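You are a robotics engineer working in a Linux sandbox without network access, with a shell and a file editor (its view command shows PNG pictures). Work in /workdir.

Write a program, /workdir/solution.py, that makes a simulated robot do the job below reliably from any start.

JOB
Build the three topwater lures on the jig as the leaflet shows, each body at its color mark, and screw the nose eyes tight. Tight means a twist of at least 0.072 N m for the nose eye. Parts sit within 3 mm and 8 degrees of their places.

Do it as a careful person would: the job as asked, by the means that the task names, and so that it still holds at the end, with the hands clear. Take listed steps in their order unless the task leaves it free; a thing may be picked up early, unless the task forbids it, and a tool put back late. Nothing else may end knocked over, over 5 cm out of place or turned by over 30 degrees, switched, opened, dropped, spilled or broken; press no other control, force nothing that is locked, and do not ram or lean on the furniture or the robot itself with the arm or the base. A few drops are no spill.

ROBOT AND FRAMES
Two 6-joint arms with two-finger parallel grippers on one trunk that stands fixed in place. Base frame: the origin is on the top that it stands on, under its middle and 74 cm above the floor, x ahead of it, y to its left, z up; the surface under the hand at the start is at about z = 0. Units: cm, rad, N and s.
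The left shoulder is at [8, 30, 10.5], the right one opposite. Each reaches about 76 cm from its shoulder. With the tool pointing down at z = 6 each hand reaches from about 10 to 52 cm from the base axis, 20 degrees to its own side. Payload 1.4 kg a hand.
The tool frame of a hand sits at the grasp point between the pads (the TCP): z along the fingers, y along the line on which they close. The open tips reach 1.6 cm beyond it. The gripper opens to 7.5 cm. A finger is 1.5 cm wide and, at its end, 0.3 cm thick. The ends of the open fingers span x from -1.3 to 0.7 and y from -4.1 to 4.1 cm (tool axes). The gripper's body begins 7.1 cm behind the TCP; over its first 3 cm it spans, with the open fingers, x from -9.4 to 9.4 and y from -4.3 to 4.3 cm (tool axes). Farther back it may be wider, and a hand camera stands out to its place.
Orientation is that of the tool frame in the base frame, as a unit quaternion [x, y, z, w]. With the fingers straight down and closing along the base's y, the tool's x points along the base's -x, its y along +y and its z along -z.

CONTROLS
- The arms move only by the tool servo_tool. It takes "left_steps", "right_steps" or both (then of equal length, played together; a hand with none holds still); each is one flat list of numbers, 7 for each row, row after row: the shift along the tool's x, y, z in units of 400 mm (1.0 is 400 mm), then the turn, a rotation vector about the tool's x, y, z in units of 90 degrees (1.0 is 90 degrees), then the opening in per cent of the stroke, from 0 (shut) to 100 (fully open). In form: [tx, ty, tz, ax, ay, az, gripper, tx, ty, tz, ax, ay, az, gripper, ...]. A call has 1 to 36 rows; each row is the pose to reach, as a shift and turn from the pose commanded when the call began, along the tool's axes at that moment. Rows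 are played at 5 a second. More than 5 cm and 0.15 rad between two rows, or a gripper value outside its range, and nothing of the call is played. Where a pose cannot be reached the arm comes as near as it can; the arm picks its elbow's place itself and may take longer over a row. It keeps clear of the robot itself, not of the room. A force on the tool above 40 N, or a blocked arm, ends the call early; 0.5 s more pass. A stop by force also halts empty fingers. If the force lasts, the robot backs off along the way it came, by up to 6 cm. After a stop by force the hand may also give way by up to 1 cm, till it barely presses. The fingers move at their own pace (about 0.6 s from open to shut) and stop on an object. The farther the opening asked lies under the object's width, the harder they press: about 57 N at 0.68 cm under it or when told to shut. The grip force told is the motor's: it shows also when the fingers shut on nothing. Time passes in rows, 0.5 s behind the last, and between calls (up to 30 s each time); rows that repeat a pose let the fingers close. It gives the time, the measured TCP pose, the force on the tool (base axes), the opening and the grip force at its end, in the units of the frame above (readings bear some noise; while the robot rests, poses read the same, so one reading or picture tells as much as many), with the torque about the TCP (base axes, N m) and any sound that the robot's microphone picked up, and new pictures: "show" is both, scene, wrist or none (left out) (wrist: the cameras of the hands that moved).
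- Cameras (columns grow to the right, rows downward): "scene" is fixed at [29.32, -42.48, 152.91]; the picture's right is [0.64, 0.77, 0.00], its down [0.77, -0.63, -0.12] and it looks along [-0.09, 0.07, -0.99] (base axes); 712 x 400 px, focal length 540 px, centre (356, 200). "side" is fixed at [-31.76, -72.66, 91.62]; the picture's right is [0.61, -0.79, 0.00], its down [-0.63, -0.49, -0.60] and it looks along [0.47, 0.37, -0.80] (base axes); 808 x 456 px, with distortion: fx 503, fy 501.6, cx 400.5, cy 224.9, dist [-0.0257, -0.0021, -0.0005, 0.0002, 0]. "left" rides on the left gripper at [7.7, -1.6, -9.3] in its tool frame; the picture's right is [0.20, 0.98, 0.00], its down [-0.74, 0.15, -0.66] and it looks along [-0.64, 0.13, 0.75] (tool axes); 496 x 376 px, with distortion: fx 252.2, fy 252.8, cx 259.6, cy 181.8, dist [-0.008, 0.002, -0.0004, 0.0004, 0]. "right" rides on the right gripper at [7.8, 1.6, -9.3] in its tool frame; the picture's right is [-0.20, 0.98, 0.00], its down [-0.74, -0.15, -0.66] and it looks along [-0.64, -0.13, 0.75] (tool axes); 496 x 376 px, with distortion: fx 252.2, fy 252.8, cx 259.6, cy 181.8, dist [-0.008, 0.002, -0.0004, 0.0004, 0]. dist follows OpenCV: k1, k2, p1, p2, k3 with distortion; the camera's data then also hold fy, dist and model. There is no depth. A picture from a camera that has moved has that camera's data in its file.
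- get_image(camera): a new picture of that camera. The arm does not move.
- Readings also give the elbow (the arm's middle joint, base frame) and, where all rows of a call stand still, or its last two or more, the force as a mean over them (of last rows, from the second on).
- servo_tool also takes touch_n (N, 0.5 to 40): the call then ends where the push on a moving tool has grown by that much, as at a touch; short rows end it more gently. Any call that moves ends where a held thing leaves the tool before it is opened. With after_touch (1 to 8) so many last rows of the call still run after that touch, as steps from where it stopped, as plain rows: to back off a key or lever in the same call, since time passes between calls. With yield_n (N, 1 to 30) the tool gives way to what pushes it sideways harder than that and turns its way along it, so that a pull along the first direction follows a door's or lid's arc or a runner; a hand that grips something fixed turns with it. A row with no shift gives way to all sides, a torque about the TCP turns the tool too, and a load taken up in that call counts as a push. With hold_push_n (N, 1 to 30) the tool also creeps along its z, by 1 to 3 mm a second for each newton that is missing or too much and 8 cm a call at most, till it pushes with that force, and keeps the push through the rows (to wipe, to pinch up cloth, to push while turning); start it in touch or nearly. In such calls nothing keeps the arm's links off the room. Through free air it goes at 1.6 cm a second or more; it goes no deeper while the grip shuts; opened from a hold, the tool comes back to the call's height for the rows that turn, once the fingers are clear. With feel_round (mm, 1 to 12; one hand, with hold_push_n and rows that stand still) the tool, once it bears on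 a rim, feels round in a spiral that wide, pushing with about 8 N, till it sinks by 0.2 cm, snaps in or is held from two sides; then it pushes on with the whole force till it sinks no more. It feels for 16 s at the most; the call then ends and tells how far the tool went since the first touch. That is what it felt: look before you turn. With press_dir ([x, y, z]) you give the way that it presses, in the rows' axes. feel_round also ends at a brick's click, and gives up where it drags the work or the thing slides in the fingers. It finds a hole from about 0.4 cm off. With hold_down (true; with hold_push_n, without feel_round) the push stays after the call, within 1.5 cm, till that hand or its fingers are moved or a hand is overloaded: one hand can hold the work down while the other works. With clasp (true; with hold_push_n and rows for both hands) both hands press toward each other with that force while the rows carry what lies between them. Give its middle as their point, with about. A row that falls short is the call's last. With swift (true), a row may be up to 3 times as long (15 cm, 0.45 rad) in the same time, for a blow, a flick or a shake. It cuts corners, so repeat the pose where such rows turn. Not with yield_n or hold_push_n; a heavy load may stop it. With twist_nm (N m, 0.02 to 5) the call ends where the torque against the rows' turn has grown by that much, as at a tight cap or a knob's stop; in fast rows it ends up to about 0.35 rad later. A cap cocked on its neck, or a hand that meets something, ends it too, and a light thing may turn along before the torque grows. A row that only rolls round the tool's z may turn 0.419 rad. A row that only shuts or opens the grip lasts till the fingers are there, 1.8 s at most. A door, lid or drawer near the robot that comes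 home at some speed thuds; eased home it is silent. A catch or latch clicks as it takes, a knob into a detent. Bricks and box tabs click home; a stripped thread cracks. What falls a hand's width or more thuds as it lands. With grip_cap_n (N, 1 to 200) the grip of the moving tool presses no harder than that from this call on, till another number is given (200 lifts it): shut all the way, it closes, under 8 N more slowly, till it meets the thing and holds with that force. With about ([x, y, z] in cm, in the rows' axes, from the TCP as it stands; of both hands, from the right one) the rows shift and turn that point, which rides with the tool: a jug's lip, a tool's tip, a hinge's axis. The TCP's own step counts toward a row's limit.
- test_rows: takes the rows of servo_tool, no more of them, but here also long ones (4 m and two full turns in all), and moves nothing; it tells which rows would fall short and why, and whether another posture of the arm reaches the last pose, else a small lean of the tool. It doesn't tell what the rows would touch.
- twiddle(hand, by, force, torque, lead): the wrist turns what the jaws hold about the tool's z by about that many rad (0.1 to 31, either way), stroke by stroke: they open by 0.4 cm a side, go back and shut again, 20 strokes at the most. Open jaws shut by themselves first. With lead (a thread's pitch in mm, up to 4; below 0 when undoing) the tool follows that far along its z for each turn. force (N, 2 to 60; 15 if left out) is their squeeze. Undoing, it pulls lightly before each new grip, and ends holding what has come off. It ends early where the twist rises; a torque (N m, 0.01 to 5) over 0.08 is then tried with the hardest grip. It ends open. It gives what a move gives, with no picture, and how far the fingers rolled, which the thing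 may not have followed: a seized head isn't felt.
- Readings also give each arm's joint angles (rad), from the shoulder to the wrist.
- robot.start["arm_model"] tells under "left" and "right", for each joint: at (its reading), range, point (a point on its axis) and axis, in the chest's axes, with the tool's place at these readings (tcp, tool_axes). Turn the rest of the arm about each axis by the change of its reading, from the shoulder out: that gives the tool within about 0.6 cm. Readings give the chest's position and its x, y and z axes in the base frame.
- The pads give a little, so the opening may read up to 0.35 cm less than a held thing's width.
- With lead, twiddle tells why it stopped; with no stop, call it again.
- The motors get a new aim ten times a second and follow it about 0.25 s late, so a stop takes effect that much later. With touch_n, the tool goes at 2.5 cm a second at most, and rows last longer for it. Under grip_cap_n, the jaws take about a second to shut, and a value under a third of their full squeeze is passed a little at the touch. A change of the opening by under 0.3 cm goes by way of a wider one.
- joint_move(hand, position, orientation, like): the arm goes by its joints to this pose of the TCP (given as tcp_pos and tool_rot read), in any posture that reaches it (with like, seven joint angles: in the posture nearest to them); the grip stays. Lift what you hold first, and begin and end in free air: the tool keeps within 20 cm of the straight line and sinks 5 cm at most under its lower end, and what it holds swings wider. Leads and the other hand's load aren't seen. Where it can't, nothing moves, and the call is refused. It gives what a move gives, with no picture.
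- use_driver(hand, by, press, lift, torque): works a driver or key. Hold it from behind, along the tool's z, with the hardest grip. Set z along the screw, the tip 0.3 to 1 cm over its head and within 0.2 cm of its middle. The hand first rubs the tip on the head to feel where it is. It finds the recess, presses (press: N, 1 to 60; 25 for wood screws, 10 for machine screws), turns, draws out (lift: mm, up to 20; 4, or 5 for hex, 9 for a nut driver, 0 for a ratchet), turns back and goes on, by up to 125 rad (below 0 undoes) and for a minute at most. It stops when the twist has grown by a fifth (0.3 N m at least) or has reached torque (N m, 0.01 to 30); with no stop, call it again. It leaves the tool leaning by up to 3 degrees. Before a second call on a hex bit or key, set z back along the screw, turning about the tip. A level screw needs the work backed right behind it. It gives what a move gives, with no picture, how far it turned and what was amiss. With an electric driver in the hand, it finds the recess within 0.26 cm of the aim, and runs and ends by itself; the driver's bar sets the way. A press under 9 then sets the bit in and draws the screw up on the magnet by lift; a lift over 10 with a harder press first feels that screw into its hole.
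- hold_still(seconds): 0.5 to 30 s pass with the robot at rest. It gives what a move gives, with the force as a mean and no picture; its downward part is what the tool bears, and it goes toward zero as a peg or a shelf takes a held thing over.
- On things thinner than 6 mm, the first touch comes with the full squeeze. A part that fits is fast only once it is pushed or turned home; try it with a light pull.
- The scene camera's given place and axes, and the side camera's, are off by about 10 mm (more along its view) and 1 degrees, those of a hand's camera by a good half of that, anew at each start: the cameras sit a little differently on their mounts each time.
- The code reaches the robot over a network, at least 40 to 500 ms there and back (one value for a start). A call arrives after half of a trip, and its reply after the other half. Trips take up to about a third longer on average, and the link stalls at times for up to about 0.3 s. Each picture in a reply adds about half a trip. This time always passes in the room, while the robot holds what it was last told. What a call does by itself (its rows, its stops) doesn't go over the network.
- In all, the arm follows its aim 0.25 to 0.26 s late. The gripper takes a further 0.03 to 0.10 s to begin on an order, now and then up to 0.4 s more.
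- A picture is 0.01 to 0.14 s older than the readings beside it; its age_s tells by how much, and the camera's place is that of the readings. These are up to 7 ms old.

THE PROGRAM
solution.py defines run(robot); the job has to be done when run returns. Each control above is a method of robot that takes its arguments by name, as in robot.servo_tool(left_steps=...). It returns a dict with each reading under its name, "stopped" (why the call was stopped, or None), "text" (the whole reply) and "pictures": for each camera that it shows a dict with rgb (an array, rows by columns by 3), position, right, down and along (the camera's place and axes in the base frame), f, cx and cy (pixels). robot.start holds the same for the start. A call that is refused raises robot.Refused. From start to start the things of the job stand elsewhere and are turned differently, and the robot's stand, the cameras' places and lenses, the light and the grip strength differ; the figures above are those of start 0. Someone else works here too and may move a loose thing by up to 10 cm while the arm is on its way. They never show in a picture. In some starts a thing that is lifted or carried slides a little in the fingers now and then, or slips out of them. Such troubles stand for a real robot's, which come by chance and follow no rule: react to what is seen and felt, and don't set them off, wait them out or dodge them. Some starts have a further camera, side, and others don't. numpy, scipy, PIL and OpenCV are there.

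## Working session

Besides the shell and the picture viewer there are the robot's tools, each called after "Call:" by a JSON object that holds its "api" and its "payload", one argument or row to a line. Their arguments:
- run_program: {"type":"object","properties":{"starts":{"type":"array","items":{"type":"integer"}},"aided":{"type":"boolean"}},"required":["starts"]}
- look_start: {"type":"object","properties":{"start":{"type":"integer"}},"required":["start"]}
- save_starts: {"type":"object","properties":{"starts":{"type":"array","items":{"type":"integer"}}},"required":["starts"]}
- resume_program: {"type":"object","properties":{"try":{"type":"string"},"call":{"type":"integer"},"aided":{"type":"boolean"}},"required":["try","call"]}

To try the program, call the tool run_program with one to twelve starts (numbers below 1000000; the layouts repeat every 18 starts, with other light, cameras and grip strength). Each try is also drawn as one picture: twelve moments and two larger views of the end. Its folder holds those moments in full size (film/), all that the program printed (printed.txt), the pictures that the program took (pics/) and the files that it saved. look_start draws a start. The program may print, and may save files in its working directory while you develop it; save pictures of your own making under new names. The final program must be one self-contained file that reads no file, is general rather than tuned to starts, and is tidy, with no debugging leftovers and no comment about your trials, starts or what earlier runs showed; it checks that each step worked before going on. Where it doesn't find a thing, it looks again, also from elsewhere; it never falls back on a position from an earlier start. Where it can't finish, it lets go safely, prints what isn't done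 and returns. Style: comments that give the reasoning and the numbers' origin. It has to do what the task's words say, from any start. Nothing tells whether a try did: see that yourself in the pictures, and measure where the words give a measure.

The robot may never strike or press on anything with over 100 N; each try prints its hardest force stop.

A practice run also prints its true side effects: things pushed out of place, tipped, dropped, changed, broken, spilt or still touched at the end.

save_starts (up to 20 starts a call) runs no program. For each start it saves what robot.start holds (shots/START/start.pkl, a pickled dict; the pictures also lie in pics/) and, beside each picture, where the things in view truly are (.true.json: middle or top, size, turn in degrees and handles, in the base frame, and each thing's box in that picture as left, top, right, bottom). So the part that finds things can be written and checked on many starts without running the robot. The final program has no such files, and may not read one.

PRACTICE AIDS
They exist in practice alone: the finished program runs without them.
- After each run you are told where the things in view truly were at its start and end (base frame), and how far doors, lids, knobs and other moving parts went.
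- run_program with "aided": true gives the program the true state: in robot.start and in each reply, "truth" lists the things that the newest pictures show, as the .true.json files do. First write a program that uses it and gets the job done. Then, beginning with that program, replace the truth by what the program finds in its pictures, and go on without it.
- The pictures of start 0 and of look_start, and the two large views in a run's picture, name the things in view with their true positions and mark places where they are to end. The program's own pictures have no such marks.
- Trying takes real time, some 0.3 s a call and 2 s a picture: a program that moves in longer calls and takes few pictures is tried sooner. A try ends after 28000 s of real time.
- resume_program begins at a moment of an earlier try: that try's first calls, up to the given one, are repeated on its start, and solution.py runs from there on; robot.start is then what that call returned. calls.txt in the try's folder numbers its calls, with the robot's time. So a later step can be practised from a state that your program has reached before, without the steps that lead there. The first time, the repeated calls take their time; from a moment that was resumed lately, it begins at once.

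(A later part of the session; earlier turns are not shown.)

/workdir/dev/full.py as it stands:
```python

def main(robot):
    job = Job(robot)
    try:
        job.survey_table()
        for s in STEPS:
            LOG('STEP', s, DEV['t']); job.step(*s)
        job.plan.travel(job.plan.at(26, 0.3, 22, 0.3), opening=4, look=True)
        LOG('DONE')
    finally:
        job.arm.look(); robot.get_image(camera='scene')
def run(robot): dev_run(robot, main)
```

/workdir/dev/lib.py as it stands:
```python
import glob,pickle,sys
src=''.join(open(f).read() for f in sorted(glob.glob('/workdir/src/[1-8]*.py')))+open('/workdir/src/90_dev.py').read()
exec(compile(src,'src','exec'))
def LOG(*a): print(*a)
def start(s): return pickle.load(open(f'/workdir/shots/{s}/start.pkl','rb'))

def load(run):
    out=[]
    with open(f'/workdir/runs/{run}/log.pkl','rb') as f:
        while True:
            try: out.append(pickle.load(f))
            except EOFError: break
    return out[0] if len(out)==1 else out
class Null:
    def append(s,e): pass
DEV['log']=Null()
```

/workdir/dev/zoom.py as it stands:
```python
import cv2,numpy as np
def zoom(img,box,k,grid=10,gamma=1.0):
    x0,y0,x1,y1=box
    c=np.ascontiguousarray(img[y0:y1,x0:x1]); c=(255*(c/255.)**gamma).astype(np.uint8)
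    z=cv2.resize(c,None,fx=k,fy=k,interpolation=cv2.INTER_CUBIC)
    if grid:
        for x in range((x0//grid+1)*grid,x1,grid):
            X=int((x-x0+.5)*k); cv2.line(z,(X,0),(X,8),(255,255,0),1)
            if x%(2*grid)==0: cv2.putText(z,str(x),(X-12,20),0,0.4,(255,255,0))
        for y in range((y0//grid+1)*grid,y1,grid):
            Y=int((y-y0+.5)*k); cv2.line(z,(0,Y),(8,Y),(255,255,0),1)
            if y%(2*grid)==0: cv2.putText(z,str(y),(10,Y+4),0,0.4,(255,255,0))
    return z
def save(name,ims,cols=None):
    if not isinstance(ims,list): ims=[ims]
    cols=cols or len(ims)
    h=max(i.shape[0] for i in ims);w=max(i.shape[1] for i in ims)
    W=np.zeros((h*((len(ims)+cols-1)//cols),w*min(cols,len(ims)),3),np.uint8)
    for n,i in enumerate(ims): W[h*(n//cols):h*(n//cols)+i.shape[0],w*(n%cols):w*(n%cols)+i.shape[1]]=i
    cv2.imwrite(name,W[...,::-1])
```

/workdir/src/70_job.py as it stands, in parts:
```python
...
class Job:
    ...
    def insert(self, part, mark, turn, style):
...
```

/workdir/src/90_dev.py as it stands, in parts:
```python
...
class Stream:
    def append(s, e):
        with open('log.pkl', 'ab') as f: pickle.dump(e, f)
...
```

Call:
{"api": "run_program", "payload": {
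  "starts": [18,19,20,21,22,23,24,25,26,32,34,35],
  "aided": true
}}

```text
start 18: the program ran to its end; ended at 797 s after 387 calls; force stops 0; side effects: tl nose1 is still touched; picture: runs/017_start18/film.png
truly, at the start (base frame, cm): lure jig middle [21.0, -35.0, 1.1], turned -90.0 degrees; lure shaft middle [29.9, -2.9, 7.2], turned -109.0 degrees; propeller middle [19.5, -66.6, 3.2], turned -95.0 degrees; red bead middle [13.1, -59.4, 3.3], turned -95.0 degrees; white lure body middle [21.6, -6.9, 4.3], turned -109.0 degrees; red lure head middle [13.4, -11.0, 3.4], turned -109.0 degrees; lure shaft middle [27.8, -9.1, 7.2], turned -109.0 degrees; propeller middle [18.9, -73.4, 3.2], turned -95.0 degrees; red bead middle [12.5, -65.8, 3.3], turned -95.0 degrees; orange lure body middle [19.5, -13.1, 3.8], turned -109.0 degrees; propeller middle [25.8, -67.2, 3.2], turned -95.0 degrees; black lure head middle [17.6, 1.3, 3.4], turned -109.0 degrees; lure shaft middle [25.6, -15.2, 7.2], turned -109.0 degrees; propeller middle [25.2, -74.0, 3.2], turned -95.0 degrees; red bead middle [12.0, -72.3, 3.3], turned -95.0 degrees; green lure body middle [23.7, -0.8, 4.3], turned -109.0 degrees
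truly, at the end (base frame, cm): lure jig middle [21.0, -35.0, 1.1], turned -90.0 degrees; lure shaft middle [21.6, -26.5, 7.5], turned -91.0 degrees; propeller middle [21.6, -43.6, 4.1], turned -102.0 degrees; red bead middle [21.6, -43.6, 5.1], turned -166.0 degrees; white lure body middle [21.5, -26.5, 8.1], turned -149.0 degrees; red lure head middle [21.6, -26.5, 12.0], turned -89.0 degrees; lure shaft middle [21.6, -35.0, 7.5], turned -90.0 degrees; propeller middle [21.6, -26.5, 4.1], turned 89.0 degrees; red bead middle [21.6, -35.0, 5.1], turned -39.0 degrees; orange lure body middle [21.5, -35.0, 7.6], turned -179.0 degrees; propeller middle [21.5, -35.0, 4.1], turned -95.0 degrees; black lure head middle [21.6, -35.1, 12.0], turned 92.0 degrees; lure shaft middle [21.6, -43.5, 7.5], turned 86.0 degrees; propeller middle [21.6, -35.0, 10.0], turned -91.0 degrees; red bead middle [21.5, -26.5, 5.1], turned 1.0 degrees; green lure body middle [21.6, -43.5, 8.1], turned 35.0 degrees

start 19: the program ran to its end; ended at 1083 s after 523 calls; force stops 0; side effects: none; picture: runs/017_start19/film.png
truly, at the start (base frame, cm): lure jig middle [21.0, -35.0, 1.1], turned -90.0 degrees; lure shaft middle [25.6, -0.5, 7.2], turned -96.0 degrees; propeller middle [30.8, -63.5, 3.2], turned -71.0 degrees; red bead middle [22.1, -59.4, 3.3], turned -71.0 degrees; white lure body middle [18.5, -6.3, 4.3], turned -96.0 degrees; red lure head middle [11.4, -12.2, 3.4], turned -96.0 degrees; lure shaft middle [25.0, -6.9, 7.2], turned -96.0 degrees; propeller middle [33.0, -69.9, 3.2], turned -71.0 degrees; red bead middle [24.1, -65.5, 3.3], turned -71.0 degrees; orange lure body middle [17.9, -12.8, 3.8], turned -96.0 degrees; propeller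 middle [36.8, -61.5, 3.2], turned -71.0 degrees; black lure head middle [12.7, 0.8, 3.4], turned -96.0 degrees; lure shaft middle [24.3, -13.4, 7.2], turned -96.0 degrees; propeller middle [39.0, -67.9, 3.2], turned -71.0 degrees; red bead middle [26.2, -71.7, 3.3], turned -71.0 degrees; green lure body middle [19.1, 0.2, 4.3], turned -96.0 degrees
truly, at the end (base frame, cm): lure jig middle [21.0, -35.0, 1.1], turned -90.0 degrees; propeller middle [21.6, -43.5, 4.1], turned -95.0 degrees; red bead middle [21.6, -43.5, 5.1], turned -60.0 degrees; propeller middle [21.5, -26.5, 4.1], turned 94.0 degrees; red bead middle [21.6, -35.0, 5.1], turned -38.0 degrees; propeller middle [21.6, -34.9, 4.1], turned -98.0 degrees; black lure head middle [21.7, -35.0, 12.0], turned 83.0 degrees; lure shaft middle [21.6, -43.5, 7.5], turned -94.0 degrees; propeller middle [21.7, -35.0, 10.0], turned -97.0 degrees; red bead middle [21.6, -26.5, 5.1], turned 14.0 degrees; green lure body middle [21.6, -43.6, 8.1], turned 156.0 degrees; yellow lure head middle [21.6, -43.6, 12.0], turned 86.0 degrees; nose eye middle [21.6, -43.5, 14.9], turned -63.0 degrees; nose eye middle [21.6, -35.0, 14.9], turned -45.0 degrees; nose eye middle [21.6, -26.5, 14.9], turned -10.0 degrees; clear coat tin middle [41.0, 28.0, 5.0], turned -95.0 degrees

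start 20: the program ran to its end; ended at 1373 s after 583 calls; force stops 0; side effects: tl nose2 is still touched; picture: runs/017_start20/film.png
truly, at the start (base frame, cm): lure jig middle [21.0, -35.0, 1.1], turned -90.0 degrees; lure shaft middle [32.2, -0.9, 7.2], turned -94.0 degrees; propeller middle [18.0, -63.7, 3.2], turned -95.0 degrees; red bead middle [11.6, -56.4, 3.3], turned -95.0 degrees; white lure body middle [25.2, -6.9, 4.3], turned -94.0 degrees; red lure head middle [18.3, -12.9, 3.4], turned -94.0 degrees; lure shaft middle [31.7, -7.4, 7.2], turned -94.0 degrees; propeller middle [17.4, -70.4, 3.2], turned -95.0 degrees; red bead middle [11.1, -62.8, 3.3], turned -95.0 degrees; orange lure body middle [24.8, -13.4, 3.8], turned -94.0 degrees; propeller middle [24.3, -64.2, 3.2], turned -95.0 degrees; black lure head middle [19.2, 0.1, 3.4], turned -94.0 degrees; lure shaft middle [31.3, -13.9, 7.2], turned -94.0 degrees; propeller middle [23.7, -71.0, 3.2], turned -95.0 degrees; red bead middle [10.5, -69.3, 3.3], turned -95.0 degrees; green lure body middle [25.7, -0.4, 4.3], turned -94.0 degrees
truly, at the end (base frame, cm): lure jig middle [21.0, -35.0, 1.1], turned -90.0 degrees; lure shaft middle [21.5, -26.7, 7.5], turned -98.0 degrees; propeller middle [21.6, -43.5, 4.1], turned -96.0 degrees; red bead middle [21.6, -43.5, 5.1], turned -66.0 degrees; white lure body middle [21.5, -26.7, 8.1], turned -143.0 degrees; red lure head middle [21.4, -26.9, 12.0], turned -116.0 degrees; lure shaft middle [21.6, -35.0, 7.5], turned -94.0 degrees; propeller middle [21.6, -26.6, 4.1], turned 71.0 degrees; red bead middle [21.6, -35.0, 5.1], turned -39.0 degrees; orange lure body middle [21.6, -35.0, 7.6], turned 175.0 degrees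; propeller middle [21.6, -35.1, 4.1], turned -96.0 degrees; black lure head middle [21.6, -35.0, 12.0], turned 85.0 degrees; lure shaft middle [21.6, -43.5, 7.5], turned -94.0 degrees; propeller middle [21.6, -35.0, 10.0], turned -96.0 degrees; red bead middle [21.6, -26.6, 5.2], turned -19.0 degrees; green lure body middle [21.6, -43.5, 8.1], turned 159.0 degrees

start 21: the program ran to its end; ended at 453 s after 201 calls; force stops 0; side effects: tl body2 is still touched; picture: runs/017_start21/film.png
truly, at the start (base frame, cm): lure jig middle [21.0, -35.0, 1.1], turned -90.0 degrees; lure shaft middle [26.8, -1.6, 7.2], turned -78.0 degrees; propeller middle [29.1, -64.8, 3.2], turned -99.0 degrees; red bead middle [23.2, -57.1, 3.3], turned -99.0 degrees; white lure body middle [21.8, -9.3, 4.3], turned -78.0 degrees; red lure head middle [16.8, -17.0, 3.4], turned -78.0 degrees; lure shaft middle [28.2, -7.9, 7.2], turned -78.0 degrees; propeller middle [28.1, -71.5, 3.2], turned -99.0 degrees; red bead middle [22.2, -63.5, 3.3], turned -99.0 degrees; orange lure body middle [23.1, -15.6, 3.8], turned -78.0 degrees; propeller middle [35.4, -65.7, 3.2], turned -99.0 degrees; black lure head middle [14.1, -4.2, 3.4], turned -78.0 degrees; lure shaft middle [29.5, -14.3, 7.2], turned -78.0 degrees; propeller middle [34.3, -72.4, 3.2], turned -99.0 degrees; red bead middle [21.3, -69.9, 3.3], turned -99.0 degrees; green lure body middle [20.5, -2.9, 4.3], turned -78.0 degrees
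truly, at the end (base frame, cm): lure jig middle [21.0, -35.0, 1.1], turned -90.0 degrees; lure shaft middle [21.6, -26.5, 7.5], turned -90.0 degrees; propeller middle [21.6, -43.5, 4.1], turned -90.0 degrees; red bead middle [21.6, -43.5, 5.2], turned -80.0 degrees; white lure body middle [21.8, -9.3, 4.3], turned -78.0 degrees; red lure head middle [16.8, -17.0, 3.4], turned -78.0 degrees; lure shaft middle [21.6, -35.0, 7.5], turned -93.0 degrees; propeller middle [21.6, -26.5, 4.1], turned 89.0 degrees; red bead middle [21.6, -35.0, 5.2], turned -45.0 degrees; propeller middle [21.6, -35.0, 4.1], turned -88.0 degrees; black lure head middle [14.1, -4.2, 3.4], turned -78.0 degrees; propeller middle [34.2, -72.4, 3.2], turned -99.0 degrees; red bead middle [21.6, -26.5, 5.2], turned -13.0 degrees; green lure body middle [20.5, -2.9, 4.4], turned -78.0 degrees; yellow lure head middle [15.5, -10.6, 3.4], turned -78.0 degrees; nose eye middle [27.8, -57.5, 4.0], turned -99.0 degrees

start 22: the program ran to its end; ended at 423 s after 255 calls; force stops 0; side effects: tl body1 is still touched; picture: runs/017_start22/film.png
truly, at the start (base frame, cm): lure jig middle [21.0, -35.0, 1.1], turned -90.0 degrees; lure shaft middle [27.2, -0.9, 7.2], turned -79.0 degrees; propeller middle [26.6, -65.1, 3.2], turned -118.0 degrees; red bead middle [23.5, -55.9, 3.3], turned -118.0 degrees; white lure body middle [22.1, -8.6, 4.3], turned -79.0 degrees; red lure head middle [17.0, -16.2, 3.4], turned -79.0 degrees; lure shaft middle [28.5, -7.3, 7.2], turned -79.0 degrees; propeller middle [23.4, -71.1, 3.2], turned -118.0 degrees; red bead middle [20.5, -61.6, 3.3], turned -118.0 degrees; orange lure body middle [23.4, -14.9, 3.8], turned -79.0 degrees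; propeller middle [32.1, -68.1, 3.2], turned -118.0 degrees; black lure head middle [14.5, -3.5, 3.4], turned -79.0 degrees; lure shaft middle [29.8, -13.6, 7.2], turned -79.0 degrees; propeller middle [28.9, -74.1, 3.2], turned -118.0 degrees; red bead middle [17.4, -67.4, 3.3], turned -118.0 degrees; green lure body middle [20.8, -2.2, 4.3], turned -79.0 degrees
truly, at the end (base frame, cm): lure jig middle [21.0, -35.0, 1.1], turned -90.0 degrees; lure shaft middle [21.6, -26.5, 7.5], turned -87.0 degrees; propeller middle [21.6, -43.5, 4.1], turned -91.0 degrees; red bead middle [21.6, -43.6, 5.2], turned -84.0 degrees; white lure body middle [22.1, -8.5, 4.3], turned -78.0 degrees; red lure head middle [17.1, -16.2, 3.4], turned -78.0 degrees; lure shaft middle [21.6, -35.0, 7.5], turned -90.0 degrees; propeller middle [21.6, -34.9, 4.1], turned -85.0 degrees; red bead middle [21.5, -35.0, 5.2], turned -77.0 degrees; orange lure body middle [23.4, -14.9, 3.9], turned -69.0 degrees; propeller middle [21.6, -26.4, 4.1], turned 91.0 degrees; black lure head middle [14.4, -3.5, 3.4], turned -78.0 degrees; propeller middle [28.6, -74.0, 3.2], turned -117.0 degrees; red bead middle [21.6, -26.6, 5.2], turned -19.0 degrees; green lure body middle [21.5, -43.5, 8.1], turned 180.0 degrees; yellow lure head middle [15.7, -9.8, 3.4], turned -78.0 degrees

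start 23: the program ran to its end; ended at 459 s after 229 calls; force stops 0; side effects: tl body1 is still touched; picture: runs/017_start23/film.png
truly, at the start (base frame, cm): lure jig middle [21.0, -35.0, 1.1], turned -90.0 degrees; lure shaft middle [38.7, -1.5, 7.2], turned -95.0 degrees; propeller middle [16.2, -66.3, 3.2], turned -121.0 degrees; white lure body middle [31.6, -7.4, 4.3], turned -95.0 degrees; red lure head middle [24.6, -13.3, 3.4], turned -95.0 degrees; lure shaft middle [38.1, -8.0, 7.2], turned -95.0 degrees; propeller middle [12.6, -72.2, 3.2], turned -121.0 degrees; orange lure body middle [31.0, -13.9, 3.8], turned -95.0 degrees; propeller middle [21.5, -69.6, 3.2], turned -121.0 degrees; black lure head middle [25.7, -0.3, 3.4], turned -95.0 degrees; lure shaft middle [37.5, -14.5, 7.2], turned -95.0 degrees; propeller middle [18.0, -75.4, 3.2], turned -121.0 degrees; red bead middle [6.9, -68.1, 3.3], turned -121.0 degrees; green lure body middle [32.2, -0.9, 4.3], turned -95.0 degrees; yellow lure head middle [25.2, -6.8, 3.4], turned -95.0 degrees; nose eye middle [17.8, -59.2, 4.0], turned -121.0 degrees
truly, at the end (base frame, cm): lure jig middle [21.0, -35.0, 1.1], turned -90.0 degrees; lure shaft middle [21.6, -26.5, 7.5], turned -90.0 degrees; propeller middle [21.6, -43.5, 4.1], turned -91.0 degrees; white lure body middle [31.6, -7.4, 4.3], turned -95.0 degrees; red lure head middle [24.6, -13.3, 3.4], turned -95.0 degrees; lure shaft middle [21.6, -35.0, 7.5], turned -94.0 degrees; propeller middle [21.6, -26.5, 4.1], turned 93.0 degrees; orange lure body middle [31.0, -13.9, 3.9], turned -90.0 degrees; propeller middle [21.6, -35.0, 4.1], turned -90.0 degrees; black lure head middle [25.7, -0.4, 3.4],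 turned -95.0 degrees; lure shaft middle [21.6, -43.5, 7.5], turned -90.0 degrees; propeller middle [18.0, -75.3, 3.2], turned -121.0 degrees; green lure body middle [21.6, -43.6, 8.1], turned 180.0 degrees; yellow lure head middle [25.1, -6.8, 3.4], turned -95.0 degrees; nose eye middle [17.8, -59.1, 4.0], turned -121.0 degrees; nose eye middle [21.4, -61.3, 4.0], turned -121.0 degrees

start 24: the program ran to its end; ended at 227 s after 105 calls; force stops 0; side effects: tl prop1 is still touched; picture: runs/017_start24/film.png
truly, at the start (base frame, cm): lure jig middle [21.0, -35.0, 1.1], turned -90.0 degrees; lure shaft middle [30.3, -1.0, 7.2], turned -84.0 degrees; propeller middle [28.5, -63.9, 3.2], turned -108.0 degrees; red bead middle [23.9, -55.3, 3.3], turned -108.0 degrees; white lure body middle [24.5, -8.2, 4.3], turned -84.0 degrees; red lure head middle [18.8, -15.4, 3.4], turned -84.0 degrees; lure shaft middle [31.0, -7.5, 7.2], turned -84.0 degrees; propeller middle [26.4, -70.3, 3.2], turned -108.0 degrees; red bead middle [21.9, -61.5, 3.3], turned -108.0 degrees; orange lure body middle [25.2, -14.7, 3.8], turned -84.0 degrees; propeller middle [34.5, -65.8, 3.2], turned -108.0 degrees; black lure head middle [17.3, -2.5, 3.4], turned -84.0 degrees; lure shaft middle [31.7, -14.0, 7.2], turned -84.0 degrees; propeller middle [32.4, -72.3, 3.2], turned -108.0 degrees; red bead middle [19.9, -67.7, 3.3], turned -108.0 degrees; green lure body middle [23.8, -1.8, 4.3], turned -84.0 degrees
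truly, at the end (base frame, cm): lure jig middle [21.0, -35.0, 1.1], turned -90.0 degrees; lure shaft middle [21.6, -26.5, 7.5], turned -90.0 degrees; propeller middle [21.6, -43.5, 4.1], turned -90.0 degrees; red bead middle [23.8, -55.2, 3.3], turned -108.0 degrees; white lure body middle [24.5, -8.2, 4.3], turned -84.0 degrees; red lure head middle [18.8, -15.4, 3.4], turned -84.0 degrees; lure shaft middle [21.6, -35.0, 7.5], turned -94.0 degrees; propeller middle [26.1, -70.2, 3.2], turned -109.0 degrees; red bead middle [21.7, -61.4, 3.3], turned -108.0 degrees; orange lure body middle [25.2, -14.7, 3.8], turned -84.0 degrees; propeller middle [34.3, -65.8, 3.2], turned -108.0 degrees; black lure head middle [17.3, -2.5, 3.4], turned -84.0 degrees; lure shaft middle [21.6, -43.5, 7.5], turned -87.0 degrees; propeller middle [32.2, -72.3, 3.2], turned -108.0 degrees; red bead middle [19.7, -67.6, 3.3], turned -108.0 degrees; green lure body middle [23.8, -1.7, 4.3], turned -84.0 degrees

start 25: the program ran to its end; ended at 747 s after 379 calls; force stops 0; side effects: tl shaft2 is still touched; picture: runs/017_start25/film.png
truly, at the start (base frame, cm): lure jig middle [21.0, -35.0, 1.1], turned -90.0 degrees; lure shaft middle [25.9, -3.2, 7.2], turned -94.0 degrees; propeller middle [28.2, -61.4, 3.2], turned -79.0 degrees; red bead middle [20.1, -56.2, 3.3], turned -79.0 degrees; white lure body middle [19.0, -9.3, 4.3], turned -94.0 degrees; red lure head middle [12.1, -15.3, 3.4], turned -94.0 degrees; lure shaft middle [25.5, -9.7, 7.2], turned -94.0 degrees; propeller middle [29.5, -68.1, 3.2], turned -79.0 degrees; red bead middle [21.3, -62.6, 3.3], turned -79.0 degrees; orange lure body middle [18.6, -15.7, 3.8], turned -94.0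 degrees; propeller middle [34.4, -60.2, 3.2], turned -79.0 degrees; black lure head middle [12.9, -2.4, 3.4], turned -94.0 degrees; lure shaft middle [25.0, -16.2, 7.2], turned -94.0 degrees; propeller middle [35.7, -66.9, 3.2], turned -79.0 degrees; red bead middle [22.5, -68.9, 3.3], turned -79.0 degrees; green lure body middle [19.4, -2.8, 4.3], turned -94.0 degrees
truly, at the end (base frame, cm): lure jig middle [21.0, -35.0, 1.1], turned -90.0 degrees; lure shaft middle [21.6, -26.5, 7.5], turned -91.0 degrees; propeller middle [21.5, -43.7, 4.2], turned -92.0 degrees; red bead middle [21.5, -43.9, 5.2], turned -63.0 degrees; white lure body middle [21.5, -26.5, 8.1], turned -144.0 degrees; red lure head middle [21.5, -26.5, 12.0], turned -90.0 degrees; lure shaft middle [21.6, -35.0, 7.5], turned -90.0 degrees; propeller middle [21.6, -26.5, 4.1], turned 91.0 degrees; red bead middle [21.6, -35.0, 5.1], turned -31.0 degrees; orange lure body middle [21.6, -35.0, 7.6], turned -178.0 degrees; propeller middle [21.6, -35.0, 4.1], turned -91.0 degrees; black lure head middle [21.6, -34.9, 12.0], turned 91.0 degrees; lure shaft middle [21.4, -44.0, 7.5], turned -91.0 degrees; propeller middle [21.6, -35.0, 10.0], turned -86.0 degrees; red bead middle [21.6, -26.5, 5.1], turned 0.0 degrees; green lure body middle [21.3, -44.1, 8.1], turned 161.0 degrees

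start 26: the program ran to its end; ended at 971 s after 403 calls; force stops 0; side effects: none; picture: runs/017_start26/film.png
truly, at the start (base frame, cm): lure jig middle [26.0, -35.0, 1.1], turned -90.0 degrees; lure shaft middle [28.5, -2.2, 7.2], turned -101.0 degrees; propeller middle [28.2, -66.5, 3.2], turned -72.0 degrees; red bead middle [19.4, -62.4, 3.3], turned -72.0 degrees; white lure body middle [20.8, -7.3, 4.3], turned -101.0 degrees; red lure head middle [13.2, -12.4, 3.4], turned -101.0 degrees; lure shaft middle [27.2, -8.6, 7.2], turned -101.0 degrees; propeller middle [30.3, -73.0, 3.2], turned -72.0 degrees; red bead middle [21.5, -68.5, 3.3], turned -72.0 degrees; orange lure body middle [19.5, -13.7, 3.8], turned -101.0 degrees; propeller middle [34.2, -64.5, 3.2], turned -72.0 degrees; black lure head middle [15.7, 0.3, 3.4], turned -101.0 degrees; lure shaft middle [25.9, -15.0, 7.2], turned -101.0 degrees; propeller middle [36.3, -71.0, 3.2], turned -72.0 degrees; red bead middle [23.5, -74.7, 3.3], turned -72.0 degrees; green lure body middle [22.1, -0.9, 4.3], turned -101.0 degrees
truly, at the end (base frame, cm): lure jig middle [26.0, -35.0, 1.1], turned -90.0 degrees; lure shaft middle [26.6, -26.5, 7.5], turned -91.0 degrees; propeller middle [26.6, -43.4, 4.1], turned -92.0 degrees; red bead middle [26.6, -43.5, 5.1], turned -44.0 degrees; white lure body middle [26.7, -26.5, 8.1], turned -167.0 degrees; red lure head middle [26.6, -26.6, 12.0], turned -90.0 degrees; lure shaft middle [26.6, -35.0, 7.5], turned -90.0 degrees; propeller middle [26.7, -26.5, 4.1], turned 90.0 degrees; red bead middle [26.6, -35.0, 5.1], turned -8.0 degrees; orange lure body middle [26.7, -35.0, 7.6], turned -170.0 degrees; propeller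 middle [26.6, -34.9, 4.1], turned -92.0 degrees; black lure head middle [26.5, -35.0, 12.0], turned 103.0 degrees; lure shaft middle [26.6, -43.5, 7.5], turned -94.0 degrees; propeller middle [26.6, -35.0, 10.0], turned -92.0 degrees; red bead middle [26.6, -26.5, 5.1], turned 20.0 degrees; green lure body middle [26.6, -43.5, 8.1], turned 169.0 degrees

start 32: the program ran to its end; ended at 397 s after 197 calls; force stops 0; side effects: tl body2 is still touched; picture: runs/017_start32/film.png
truly, at the start (base frame, cm): lure jig middle [21.0, -35.0, 1.1], turned -90.0 degrees; lure shaft middle [26.6, -3.6, 7.2], turned -92.0 degrees; propeller middle [33.7, -63.1, 3.2], turned -107.0 degrees; red bead middle [28.9, -54.7, 3.3], turned -107.0 degrees; white lure body middle [19.9, -9.8, 4.3], turned -92.0 degrees; red lure head middle [13.1, -16.0, 3.4], turned -92.0 degrees; lure shaft middle [26.4, -10.1, 7.2], turned -92.0 degrees; propeller middle [31.7, -69.6, 3.2], turned -107.0 degrees; red bead middle [27.0, -60.9, 3.3], turned -107.0 degrees; orange lure body middle [19.6, -16.3, 3.8], turned -92.0 degrees; propeller middle [39.7, -64.9, 3.2], turned -107.0 degrees; black lure head middle [13.6, -3.1, 3.4], turned -92.0 degrees; lure shaft middle [26.1, -16.6, 7.2], turned -92.0 degrees; propeller middle [37.7, -71.5, 3.2], turned -107.0 degrees; red bead middle [25.2, -67.1, 3.3], turned -107.0 degrees; green lure body middle [20.1, -3.3, 4.3], turned -92.0 degrees
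truly, at the end (base frame, cm): lure jig middle [21.0, -35.0, 1.1], turned -90.0 degrees; lure shaft middle [21.6, -26.5, 7.5], turned -91.0 degrees; propeller middle [21.6, -43.5, 4.1], turned -90.0 degrees; red bead middle [21.6, -43.5, 5.2], turned -75.0 degrees; white lure body middle [19.9, -9.8, 4.3], turned -92.0 degrees; red lure head middle [13.1, -16.1, 3.4], turned -92.0 degrees; lure shaft middle [21.6, -35.0, 7.5], turned -93.0 degrees; propeller middle [21.6, -35.0, 4.1], turned -88.0 degrees; red bead middle [21.6, -35.1, 5.2], turned -75.0 degrees; orange lure body middle [19.6, -16.3, 3.8], turned -92.0 degrees; propeller middle [21.5, -26.5, 4.1], turned 91.0 degrees; black lure head middle [13.6, -3.1, 3.4], turned -92.0 degrees; lure shaft middle [21.6, -43.5, 7.5], turned -90.0 degrees; propeller middle [37.6, -71.4, 3.2], turned -107.0 degrees; red bead middle [21.6, -26.5, 5.2], turned -32.0 degrees; green lure body middle [20.1, -3.4, 4.3], turned -98.0 degrees

start 34: the program ran to its end; ended at 24 s after 5 calls; force stops 0; side effects: none; picture: runs/017_start34/film.png
truly, at the start (base frame, cm): lure jig middle [31.1, -32.5, 1.1], turned 135.0 degrees; lure shaft middle [50.1, -63.7, 7.2], turned 134.0 degrees; propeller middle [15.6, -7.6, 3.2], turned 135.0 degrees; red bead middle [25.3, -7.4, 3.3], turned 135.0 degrees; white lure body middle [50.3, -54.5, 4.3], turned 134.0 degrees; red lure head middle [50.5, -45.3, 3.4], turned 134.0 degrees; lure shaft middle [45.6, -59.0, 7.2], turned 134.0 degrees; propeller middle [10.8, -2.8, 3.2], turned 135.0 degrees; red bead middle [20.7, -2.8, 3.3], turned 135.0 degrees; orange lure body middle [45.8, -49.8, 3.8], turned 134.0 degrees; propeller middle [11.1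, -12.1, 3.2], turned 135.0 degrees; black lure head middle [59.5, -54.7, 3.4], turned 134.0 degrees; lure shaft middle [41.1, -54.3, 7.2], turned 134.0 degrees; propeller middle [6.3, -7.3, 3.2], turned 135.0 degrees; red bead middle [16.1, 1.8, 3.3], turned 135.0 degrees; green lure body middle [54.8, -59.2, 4.3], turned 134.0 degrees
truly, at the end (base frame, cm): lure jig middle [31.1, -32.5, 1.1], turned 135.0 degrees; lure shaft middle [50.1, -63.7, 7.2], turned 134.0 degrees; propeller middle [15.6, -7.6, 3.2], turned 135.0 degrees; red bead middle [25.3, -7.4, 3.3], turned 135.0 degrees; white lure body middle [50.3, -54.5, 4.3], turned 134.0 degrees; red lure head middle [50.5, -45.3, 3.4], turned 134.0 degrees; lure shaft middle [45.6, -59.0, 7.2], turned 134.0 degrees; propeller middle [10.8, -2.8, 3.2], turned 135.0 degrees; red bead middle [20.7, -2.8, 3.3], turned 135.0 degrees; orange lure body middle [45.8, -49.8, 3.8], turned 134.0 degrees; propeller middle [11.1, -12.1, 3.2], turned 135.0 degrees; black lure head middle [59.5, -54.7, 3.4], turned 134.0 degrees; lure shaft middle [41.1, -54.3, 7.2], turned 134.0 degrees; propeller middle [6.3, -7.3, 3.2], turned 135.0 degrees; red bead middle [16.1, 1.8, 3.3], turned 135.0 degrees; green lure body middle [54.8, -59.2, 4.3], turned 134.0 degrees

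start 35: the program ran to its end; ended at 774 s after 411 calls; force stops 0; side effects: none; picture: runs/017_start35/film.png
truly, at the start (base frame, cm): lure jig middle [21.0, -35.0, 1.1], turned -90.0 degrees; lure shaft middle [26.0, -2.2, 7.2], turned -98.0 degrees; propeller middle [21.3, -64.7, 3.2], turned -56.0 degrees; red bead middle [11.7, -63.1, 3.3], turned -56.0 degrees; white lure body middle [18.6, -7.7, 4.3], turned -98.0 degrees; red lure head middle [11.3, -13.2, 3.4], turned -98.0 degrees; lure shaft middle [25.1, -8.7, 7.2], turned -98.0 degrees; propeller middle [25.1, -70.4, 3.2], turned -56.0 degrees; red bead middle [15.4, -68.5, 3.3], turned -56.0 degrees; orange lure body middle [17.7, -14.2, 3.8], turned -98.0 degrees; propeller middle [26.5, -61.2, 3.2], turned -56.0 degrees; black lure head middle [13.1, -0.4, 3.4], turned -98.0 degrees; lure shaft middle [24.1, -15.1, 7.2], turned -98.0 degrees; propeller middle [30.3, -66.9, 3.2], turned -56.0 degrees; red bead middle [19.0, -73.9, 3.3], turned -56.0 degrees; green lure body middle [19.6, -1.3, 4.3], turned -98.0 degrees
truly, at the end (base frame, cm): lure jig middle [21.0, -35.0, 1.1], turned -90.0 degrees; lure shaft middle [21.6, -26.5, 7.5], turned -90.0 degrees; propeller middle [21.6, -35.0, 4.1], turned -91.0 degrees; red bead middle [21.6, -43.4, 5.1], turned -16.0 degrees; white lure body middle [21.5, -26.5, 8.1], turned -146.0 degrees; red lure head middle [21.5, -26.5, 12.0], turned -96.0 degrees; lure shaft middle [21.6, -35.0, 7.5], turned -90.0 degrees; propeller middle [21.6, -35.0, 10.0], turned -101.0 degrees; red bead middle [21.6, -35.0, 5.1], turned -3.0 degrees; orange lure body middle [21.6, -35.0, 7.6], turned 160.0 degrees; propeller middle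 [21.6, -43.4, 4.1], turned -95.0 degrees; black lure head middle [21.6, -35.0, 12.0], turned 90.0 degrees; lure shaft middle [21.6, -43.5, 7.5], turned 86.0 degrees; propeller middle [21.5, -26.5, 4.1], turned 90.0 degrees; red bead middle [21.6, -26.5, 5.1], turned 32.0 degrees; green lure body middle [21.6, -43.5, 8.1], turned 155.0 degrees
```

```bash
cd /workdir; for d in runs/017_*; do echo $d $(grep wall $d/log.txt) $(grep STEP $d/log.txt | tail -1) $(grep -a "Stuck\|Stopped\|Error\|DONE" $d/log.txt | tail -1 | cut -c1-120); done
```

```text
runs/017_start18 [0] wall 17:57:32 [387] wall 18:23:25 796.2 LOG('STEP', s, DEV['t']); job.step(*s) <run_path>.Stuck: lost sight of the small
runs/017_start19 [0] wall 17:56:58 [523] wall 18:39:35 1082.3 [459] STEP ('eye', None, 'white') 913.1 [521] DONE
runs/017_start20 [0] wall 17:57:31 [583] wall 18:54:51 1372.2 LOG('STEP', s, DEV['t']); job.step(*s) <run_path>.Stuck: the nose eye does not get tight
runs/017_start21 [0] wall 17:56:57 [201] wall 18:06:38 450.5 LOG('STEP', s, DEV['t']); job.step(*s) <run_path>.Stuck: lost sight of the tall
runs/017_start22 [0] wall 17:57:16 [255] wall 18:07:04 422.8 LOG('STEP', s, DEV['t']); job.step(*s) <run_path>.Stuck: lost sight of the tall
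runs/017_start23 [0] wall 17:57:15 [229] wall 18:07:04 457.4 LOG('STEP', s, DEV['t']); job.step(*s) <run_path>.Stuck: lost sight of the tall
runs/017_start24 [0] wall 17:56:57 [105] wall 18:02:28 224.6 LOG('STEP', s, DEV['t']); job.step(*s) <run_path>.Stuck: lost sight of the small
runs/017_start25 [0] wall 17:57:16 [378] wall 18:17:32 746.0 [344] STEP ('eye', None, 'green') 660.2
runs/017_start26 [0] wall 17:57:33 [402] wall 18:25:15 968.6 [348] STEP ('eye', None, 'green') 785.2
runs/017_start32 [0] wall 17:56:58 [197] wall 18:06:24 396.1 LOG('STEP', s, DEV['t']); job.step(*s) <run_path>.Stuck: lost sight of the tall
runs/017_start34 [0] wall 17:57:16 [5] wall 17:58:45 22.8 <run_path>.Stuck: not found
runs/017_start35 [0] wall 17:57:31 [410] wall 18:21:44 773.7 [354] STEP ('eye', None, 'green') 610.2
```

```bash
cd /workdir
for s in 19 20 25 26 35; do echo == $s; grep -a "screw\|stroke\|stop \|again\|Error\|Refused" runs/017_start$s/log.txt | grep -v "servo_tool\|self\.\|File" | cut -c1-130 | awk '/stroke/{c++; if(($3>1 && $3<6)) next} {print}' | head -42; done; tail -12 runs/017_start25/log.txt | cut -c1-250;  tail -5 runs/017_start26/log.txt | cut -c1-250
```

```text
== 19
[366] screw 13.755280636891973 [-0.433  0.   ]
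[371] stroke 0 1.15 1.15 [-0.022 -0.104 13.692] [-0.03, -0.12, 0.1] 0.012
[375] stroke 1 1.12 1.12 [ 0.052  0.02  13.67 ] [-0.06, -0.09, 0.07] 0.015
[395] stroke 6 1.15 1.15 [ 0.048 -0.125 13.641] [-0.04, -0.09, 0.07] 0.016
[399] stop 7 1.16 1.18 108.01840700882579 [ 0.1   -0.071 13.536] [0.02, 0.05, 0.2]
[400] again no stop [-0.01, -0.09, 0.27] 0.008
[423] screw 13.818368808451284 [2.574 2.   ]
[428] stroke 0 1.13 1.12 [-0.112 -0.42  13.618] [0.0, 0.08, 0.08] -0.016
[432] stroke 1 1.16 1.15 [-0.04  -0.388 13.597] [0.03, 0.07, 0.07] -0.016
[452] stroke 6 1.14 1.13 [-0.031 -0.364 13.615] [-0.01, 0.02, 0.08] -0.016
[456] stop 7 1.14 1.14 101.1801874577799 [ 0.143 -0.127 13.464] [0.02, 0.15, 0.19]
[457] again no stop [-0.02, -0.01, 0.31] 0.03
[480] screw 13.83783917179992 [2.504 3.   ]
[485] stroke 0 1.15 1.14 [ 0.113 -0.56  13.742] [-0.01, 0.02, 0.09] -0.004
[489] stroke 1 1.15 1.14 [ 0.146 -0.606 13.741] [0.04, -0.03, 0.1] -0.004
[509] stroke 6 1.14 1.13 [ 0.097 -0.563 13.622] [-0.09, -0.04, 0.09] -0.008
[513] stroke 7 1.13 1.17 [ 0.554 -0.234 13.448] [-0.2, 0.14, 0.6] 0.044
[517] stop 8 1.26 0.02 102.28725306373944 [ 0.054  0.161 13.555] [-0.02, -0.01, -0.05]
[518] again no stop [0.04, -0.06, 0.07] 0.006
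== 20
[402] screw 13.81296843762587 [-0.267  0.   ]
[407] stroke 0 1.12 1.12 [-0.132 -0.13  13.797] [0.0, 0.0, 0.05] 0.01
[411] stroke 1 1.12 1.12 [-0.028 -0.126 13.803] [-0.02, -0.01, 0.05] 0.009
[431] stroke 6 1.12 1.12 [-0.003 -0.143 13.595] [-0.01, 0.05, 0.05] 0.013
[435] stop 7 1.14 1.14 102.51657285251804 [ 0.162 -0.111 13.59 ] [0.03, -0.01, 0.09]
[436] again no stop [-0.07, 0.02, 0.3] 0.006
[459] screw 13.78378884687163 [3.249 0.   ]
[464] stroke 0 1.15 1.15 [-0.184 -0.133 13.727] [0.0, -0.04, 0.05] -0.026
[468] stroke 1 1.15 1.14 [-0.006 -0.052 13.575] [-0.06, -0.03, 0.01] -0.012
[488] stroke 6 1.18 1.18 [ 0.006 -0.084 13.505] [-0.09, -0.01, 0.04] -0.013
[492] stroke 7 1.17 1.22 [-0.064 -0.059 13.666] [-0.05, -0.07, 0.56] 0.038
[496] stroke 8 1.27 1.15 [-0.72  0.08 13.62] [0.04, -0.06, 0.71] 0.043
[500] stop 9 1.26 1.26 7.163363095108511 [ 0.007  0.295 13.663] [-0.04, -0.02, 0.09]
[501] again no stop [0.09, 0.04, 0.39] 0.031
[524] screw 13.755515735223309 [3.824 2.   ]
[529] stroke 0 1.15 1.14 [ 0.183 -0.448 13.631] [0.02, 0.07, 0.09] 0.004
[533] stroke 1 1.14 1.13 [ 0.149 -0.395 13.657] [0.0, -0.01, 0.05] -0.001
[553] stroke 6 1.13 1.12 [ 0.122 -0.457 13.497] [-0.05, 0.02, 0.08] -0.009
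[557] stroke 7 1.15 1.22 [ 0.313 -0.225 13.414] [-0.03, 0.07, 0.56] 0.037
[561] stroke 8 1.24 1.25 [ 0.421 -0.127 13.408] [-0.13, 0.09, 0.51] 0.035
[565] stroke 9 1.29 1.21 [ 0.604 -0.236 13.365] [-0.19, 0.1, 0.41] 0.037
[569] stroke 10 1.25 1.2 [ 0.382 -0.133 13.344] [-0.08, 0.08, 0.52] 0.027
[573] stroke 11 1.28 1.23 [ 0.331 -0.193 13.403] [-0.09, 0.04, 0.55] 0.035
[577] stroke 12 1.22 1.19 [ 0.441 -0.145 13.314] [-0.11, 0.09, 0.52] 0.04
[581] stroke 13 1.25 1.23 [ 0.393 -0.159 13.379] [-0.1, 0.05, 0.52] 0.041
== 25
[358] screw 14.007850489325609 [-0.275  0.   ]
[363] stroke 0 0.0 0.0 [-0.102  0.025 14.025] [-0.05, -0.14, 0.08] 0.004
[367] stroke 1 0.0 0.0 [-0.081 -0.132 13.85 ] [-0.04, -0.1, 0.05] 0.01
[375] stop 3 0.11 0.01 69.72180195466625 [ 0.082  0.106 14.007] [-0.01, -0.01, -0.04]
Refused: row 1 steps farther than a row can; nothing moved
== 26
[365] screw 13.753053901640294 [-2.536  0.   ]
[370] stroke 0 1.15 1.15 [-0.061 -0.109 13.629] [-0.05, 0.07, 0.05] 0.005
[374] stroke 1 1.19 1.18 [ 0.042 -0.061 13.629] [0.04, 0.05, 0.08] 0.009
[394] stroke 6 1.18 1.18 [ 0.008 -0.073 13.414] [-0.03, 0.0, -0.02] 0.008
[398] stop 7 1.19 1.17 97.37089965028086 [ 0.055 -0.013 13.514] [-0.01, 0.01, 0.12]
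[399] again no stop [-0.04, -0.03, 0.19] 0.01
Refused: row 1 steps farther than a row can; nothing moved
== 35
[373] screw 13.767366897729824 [-3.78  0.  ]
[378] stroke 0 1.15 1.15 [-0.06   0.011 13.508] [-0.03, -0.08, 0.08] 0.007
[382] stroke 1 1.15 1.14 [ 0.038  0.01  13.541] [-0.07, -0.02, 0.06] 0.016
[402] stroke 6 1.19 1.19 [-0.074 -0.027 13.372] [-0.03, 0.01, 0.04] 0.009
[406] stop 7 1.19 1.15 104.4558679870007 [ 0.129 -0.017 13.36 ] [0.01, 0.07, 0.0]
[407] again no stop [-0.01, 0.08, 0.34] 0.038
Refused: row 1 steps farther than a row can; nothing moved
  File "solution.py", line 579, in play
    reply = self.robot.servo_tool(right_steps=self.rows(batch, [self.opening] * len(batch)), show=show, **options)
  File "solution.py", line 1148, in f
    out = getattr(s.r, k)(**kw)
    return self._answer()
           ~~~~~~~~~~~~^^
Refused: row 1 steps farther than a row can; nothing moved

[378] wall 18:17:32 746.0
Refused: row 1 steps farther than a row can; nothing moved

[402] wall 18:25:15 968.6
```

```bash
cd /workdir; for s in 18 21 22 23 24 32 34; do echo == $s; grep -a "^\[[0-9]*\] \(block\|STEP\|grasp\|above\|servo\)" runs/017_start$s/log.txt | tail -5 | cut -c1-150; done; for s in 18 19 20 21 22 23 24 25 26 32 35; do echo -n "$s pokes: "; grep -a "poke \|home" runs/017_start$s/log.txt | awk '{printf substr($2,1,1)}'; echo; done
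```

```text
== 18
[376] STEP ('eye', None, 'orange') 780.6
[376] grasp eye brass 0.62 [  0. -75. -20.]
[377] block small 181/193 px 1.1 surprise 5.0 d [ 0.077 -0.098  0.052  0.002  0.001  0.002]
[378] block small 166/189 px 0.8 surprise 1.0 d [ 0.025 -0.025  0.001  0.001 -0.002  0.   ]
[385] block small 141/160 px 0.7 surprise 60.3 d [ 0.102 -0.157 -0.02   0.001  0.002 -0.013]
== 21
[190] STEP ('body', 'green', 'green') 433.1
[190] grasp body green 1.11 [ 10.  61. -41.]
[191] block tall 79/94 px 1.3 surprise 0.6 d [-0.006 -0.03   0.026 -0.002 -0.     0.   ]
[192] block tall 92/124 px 1.0 surprise 3.7 d [ 0.008 -0.06  -0.003  0.002  0.001  0.003]
[199] block tall 71/111 px 1.1 surprise 3.8 d [-0.023  0.067 -0.     0.002  0.001  0.001]
== 22
[246] STEP ('body', 'orange', 'orange') 408.5
[246] grasp body orange 1.11 [ 10.  41. -21.]
[247] block tall 157/180 px 1.3 surprise 1.5 d [-0.013  0.001 -0.034  0.003 -0.001 -0.003]
[248] block tall 142/184 px 0.9 surprise 6.1 d [-0.016 -0.093  0.018  0.001  0.     0.003]
[253] block tall 91/141 px 1.0 surprise 10.7 d [-0.03   0.102 -0.031  0.002 -0.001 -0.004]
== 23
[218] STEP ('body', 'orange', 'orange') 440.1
[218] grasp body orange 1.1 [ 10.  25. -20.]
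[219] block tall 150/179 px 1.3 surprise 0.6 d [-0.008 -0.002 -0.027  0.001 -0.002 -0.001]
[220] block tall 127/177 px 0.9 surprise 1.7 d [-0.019  0.048 -0.002 -0.    -0.001 -0.001]
[227] block tall 79/140 px 0.9 surprise 11.0 d [-0.026 -0.093 -0.061  0.001 -0.001  0.003]
== 24
[94] STEP ('propeller', None, 'orange') 206.7
[94] grasp propeller None 1.04 [  10. -109.  -20.]
[95] block small 70/84 px 1.5 surprise 2.1 d [ 0.011 -0.004 -0.    -0.005  0.004 -0.002]
[96] block small 76/103 px 1.2 surprise 0.9 d [ 0.017  0.011 -0.033  0.001 -0.001  0.   ]
[103] block small 70/100 px 0.9 surprise 66.8 d [-0.02  -0.238  0.058  0.005  0.001  0.006]
== 32
[189] STEP ('body', 'green', 'green') 383.1
[189] grasp body green 1.1 [ 10.  57. -40.]
[190] block tall 87/110 px 1.4 surprise 1.3 d [ 0.055  0.035  0.04   0.001  0.001 -0.001]
[191] block tall 91/120 px 0.9 surprise 1.2 d [-0.041 -0.004 -0.015  0.001  0.     0.001]
[195] block tall 75/119 px 1.2 surprise 4.0 d [ 0.049  0.015 -0.008  0.003  0.003  0.001]
== 34
[0] above tall (np.float64(11.756707817875114), array([ 48.5  , -53.3  ,   2.304]))
[0] above small (np.float64(11.423321003558796), array([15.5 , -6.  ,  2.33]))
[0] above jig (np.float64(11.080120987501513), array([ 29.7  , -31.3  ,   2.321]))
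[2] block jig 168/168 px 19.4 surprise 1.9 d [-1.215 -1.274  0.087 -0.025 -0.011 -0.048]
[3] block small 133/240 px 10.3 surprise 4.8 d [ 0.007 -0.114  0.163 -0.018  0.024 -0.016]
18 pokes: phphph
19 pokes: phpphpph
20 pokes: pphpppppppppphph
21 pokes: phphph
22 pokes: phphppppph
23 pokes: phphph
24 pokes: phppphph
25 pokes: phphph
26 pokes: phphph
32 pokes: pphphpph
35 pokes: phpphph
```

```bash
cd /workdir; cat > dev/held.py <<'E'
import sys,re,glob,numpy as np
for d in sorted(glob.glob(f'runs/{sys.argv[1]}_*')):
    out=[];stat={}
    for l in open(d+'/log.txt'):
        m=re.match(r"\[(\d+)\] held (\w+) (\w+) w ([\d.]+) \(array\(\[(.*)\]\), 'yaw', (-?\d+), 'tilt', (\d+)",l)
        if not m or m[2] in('gripped','lifted'): continue
        e=np.array(m[5].replace(' ','').split(','),float)
        if np.abs(e).max()>3: continue
        stat.setdefault(m[3],[]).append(e)
        if np.abs(e).max()>0.2 or int(m[7])>3 or abs(int(m[6]))>6: out.append(f"{m[1]}:{m[2]} {m[3]} {e} y{m[6]} t{m[7]}")
    print(d[5:],{k[:4]:np.sqrt(np.mean(np.square(v),0)).round(2).tolist() for k,v in stat.items()}); print('   ',' | '.join(out)[:1500])
E
python3 dev/held.py 017; grep -a -h "servo_tool" runs/017*/log.txt | grep -v "self\.\|twist" | cut -c1-200 | sort | uniq | head -20
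```

```text
017_start18 {'shaf': [0.04, 0.07, 0.04], 'prop': [0.09, 0.08, 0.08], 'bead': [0.05, 0.09, 0.06], 'body': [0.13, 0.07, 0.05], 'head': [0.16, 0.09, 0.07]}
    322:threaded head [-0.24 -0.1   0.09] y0 t0
017_start19 {'shaf': [0.04, 0.04, 0.05], 'prop': [0.04, 0.06, 0.04], 'bead': [0.06, 0.05, 0.07], 'body': [0.05, 0.06, 0.03], 'head': [0.12, 0.06, 0.05]}
    
017_start20 {'shaf': [0.06, 0.05, 0.03], 'prop': [0.06, 0.05, 0.06], 'bead': [0.05, 0.04, 0.03], 'body': [0.04, 0.06, 0.05], 'head': [0.04, 0.05, 0.07]}
    248:threaded body [0.01 0.   0.1 ] y-7 t1 | 250:low body [-0.04 -0.01  0.04] y-7 t1 | 259:carried body [0.05 0.08 0.02] y-9 t2 | 270:threaded body [0.03 0.03 0.04] y-9 t2 | 272:low body [ 0.04  0.1  -0.  ] y-10 t2 | 373:carried head [-0.04 -0.03  0.01] y-8 t0 | 384:threaded head [0.01 0.05 0.01] y-7 t1 | 387:low head [-0.03 -0.07 -0.07] y-8 t0
017_start21 {'shaf': [0.05, 0.06, 0.35], 'prop': [0.08, 0.07, 0.05], 'bead': [0.04, 0.11, 0.05]}
    45:carried shaft [ 0.01 -0.03 -0.6 ] y1 t2 | 51:poked shaft [-0.03  0.03 -0.62] y1 t1
017_start22 {'shaf': [0.04, 0.03, 0.13], 'prop': [0.06, 0.07, 0.08], 'bead': [0.05, 0.14, 0.07], 'body': [0.02, 0.11, 0.04]}
    223:low bead [ 0.02 -0.21  0.04] y1 t1
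017_start23 {'shaf': [0.06, 0.05, 0.27], 'prop': [0.07, 0.03, 0.08], 'bead': [0.06, 0.07, 0.05], 'body': [0.11, 0.09, 0.05]}
    31:carried shaft [ 0.09 -0.06 -0.45] y-7 t0 | 37:poked shaft [ 0.07 -0.02 -0.42] y-4 t0
017_start24 {'shaf': [0.07, 0.06, 0.06], 'prop': [0.06, 0.04, 0.04]}
    
017_start25 {'shaf': [0.04, 0.07, 0.03], 'prop': [0.09, 0.09, 0.09], 'bead': [0.05, 0.04, 0.08], 'body': [0.05, 0.07, 0.04], 'head': [0.14, 0.07, 0.04]}
    
017_start26 {'shaf': [0.07, 0.05, 0.03], 'prop': [0.07, 0.05, 0.07], 'bead': [0.06, 0.09, 0.06], 'body': [0.04, 0.14, 0.17], 'head': [0.04, 0.07, 0.03]}
    224:carried body [ 0.03 -0.14  0.09] y-10 t1 | 233:threaded body [-0.05 -0.23  0.06] y-10 t1 | 235:low body [-0.05 -0.12  0.07] y-10 t0 | 244:carried body [-0.05 -0.1   0.27] y2 t2 | 255:threaded body [ 0.03 -0.13  0.26] y2 t2 | 257:low body [-0.   -0.08  0.34] y1 t1 | 311:carried head [ 0.01 -0.03  0.01] y12 t1 | 322:threaded head [ 0.01 -0.    0.01] y12 t1 | 325:low head [-0.01 -0.09  0.07] y12 t1
017_start32 {'shaf': [0.03, 0.05, 0.05], 'prop': [0.07, 0.06, 0.07], 'bead': [0.04, 0.1, 0.03]}
    
017_start34 {}
    
017_start35 {'shaf': [0.04, 0.05, 0.05], 'prop': [0.04, 0.07, 0.08], 'bead': [0.03, 0.05, 0.07], 'body': [0.07, 0.08, 0.06], 'head': [0.15, 0.09, 0.08]}
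    350:threaded head [-0.21  0.1   0.05] y-6 t0
[360] servo_tool ['heard: thud']
[373] servo_tool ['stopped in row 19 (right hand): the torque grew by the amount asked; the commanded pose is now the measured one']
[375] servo_tool ['stopped in row 13 (right hand): the held thing left the tool; the commanded pose is now the measured one']
[398] servo_tool ['stopped in row 17 (right hand): the torque grew by the amount asked; the commanded pose is now the measured one']
[399] servo_tool ['stopped in row 19 (right hand): the torque grew by the amount asked; the commanded pose is now the measured one']
[406] servo_tool ['stopped in row 19 (right hand): the torque grew by the amount asked; the commanded pose is now the measured one']
[435] servo_tool ['stopped in row 18 (right hand): the torque grew by the amount asked; the commanded pose is now the measured one']
[456] servo_tool ['stopped in row 17 (right hand): the torque grew by the amount asked; the commanded pose is now the measured one']
[500] servo_tool ['stopped in row 4 (right hand): the torque grew by the amount asked; the commanded pose is now the measured one']
[517] servo_tool ['stopped in row 18 (right hand): the held thing left the tool; the commanded pose is now the measured one']
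```

```bash
cd /workdir; python3 dev/view.py 017_start21 1 1.5 - 199; cp pics/a.png /tmp/1.png; python3 dev/view.py 017_start23 1 1.5 - 227; cp pics/a.png /tmp/2.png; python3 dev/view.py 017_start34 1 1.5 - 3; cp pics/a.png /tmp/3.png;  python3 dev/view.py 017_start24 1 1.5 - 103; cp pics/a.png /tmp/4.png; cat > dev/join.py <<'E'
import sys,cv2,numpy as np
sys.path.insert(0,'dev')
from zoom import save
save('pics/a.png',[cv2.imread(f'/tmp/{i}.png')[...,::-1] for i in sys.argv[2:]],int(sys.argv[1]))
E
python3 dev/join.py 2 1 2 3 4
```

```text
(no output)
```

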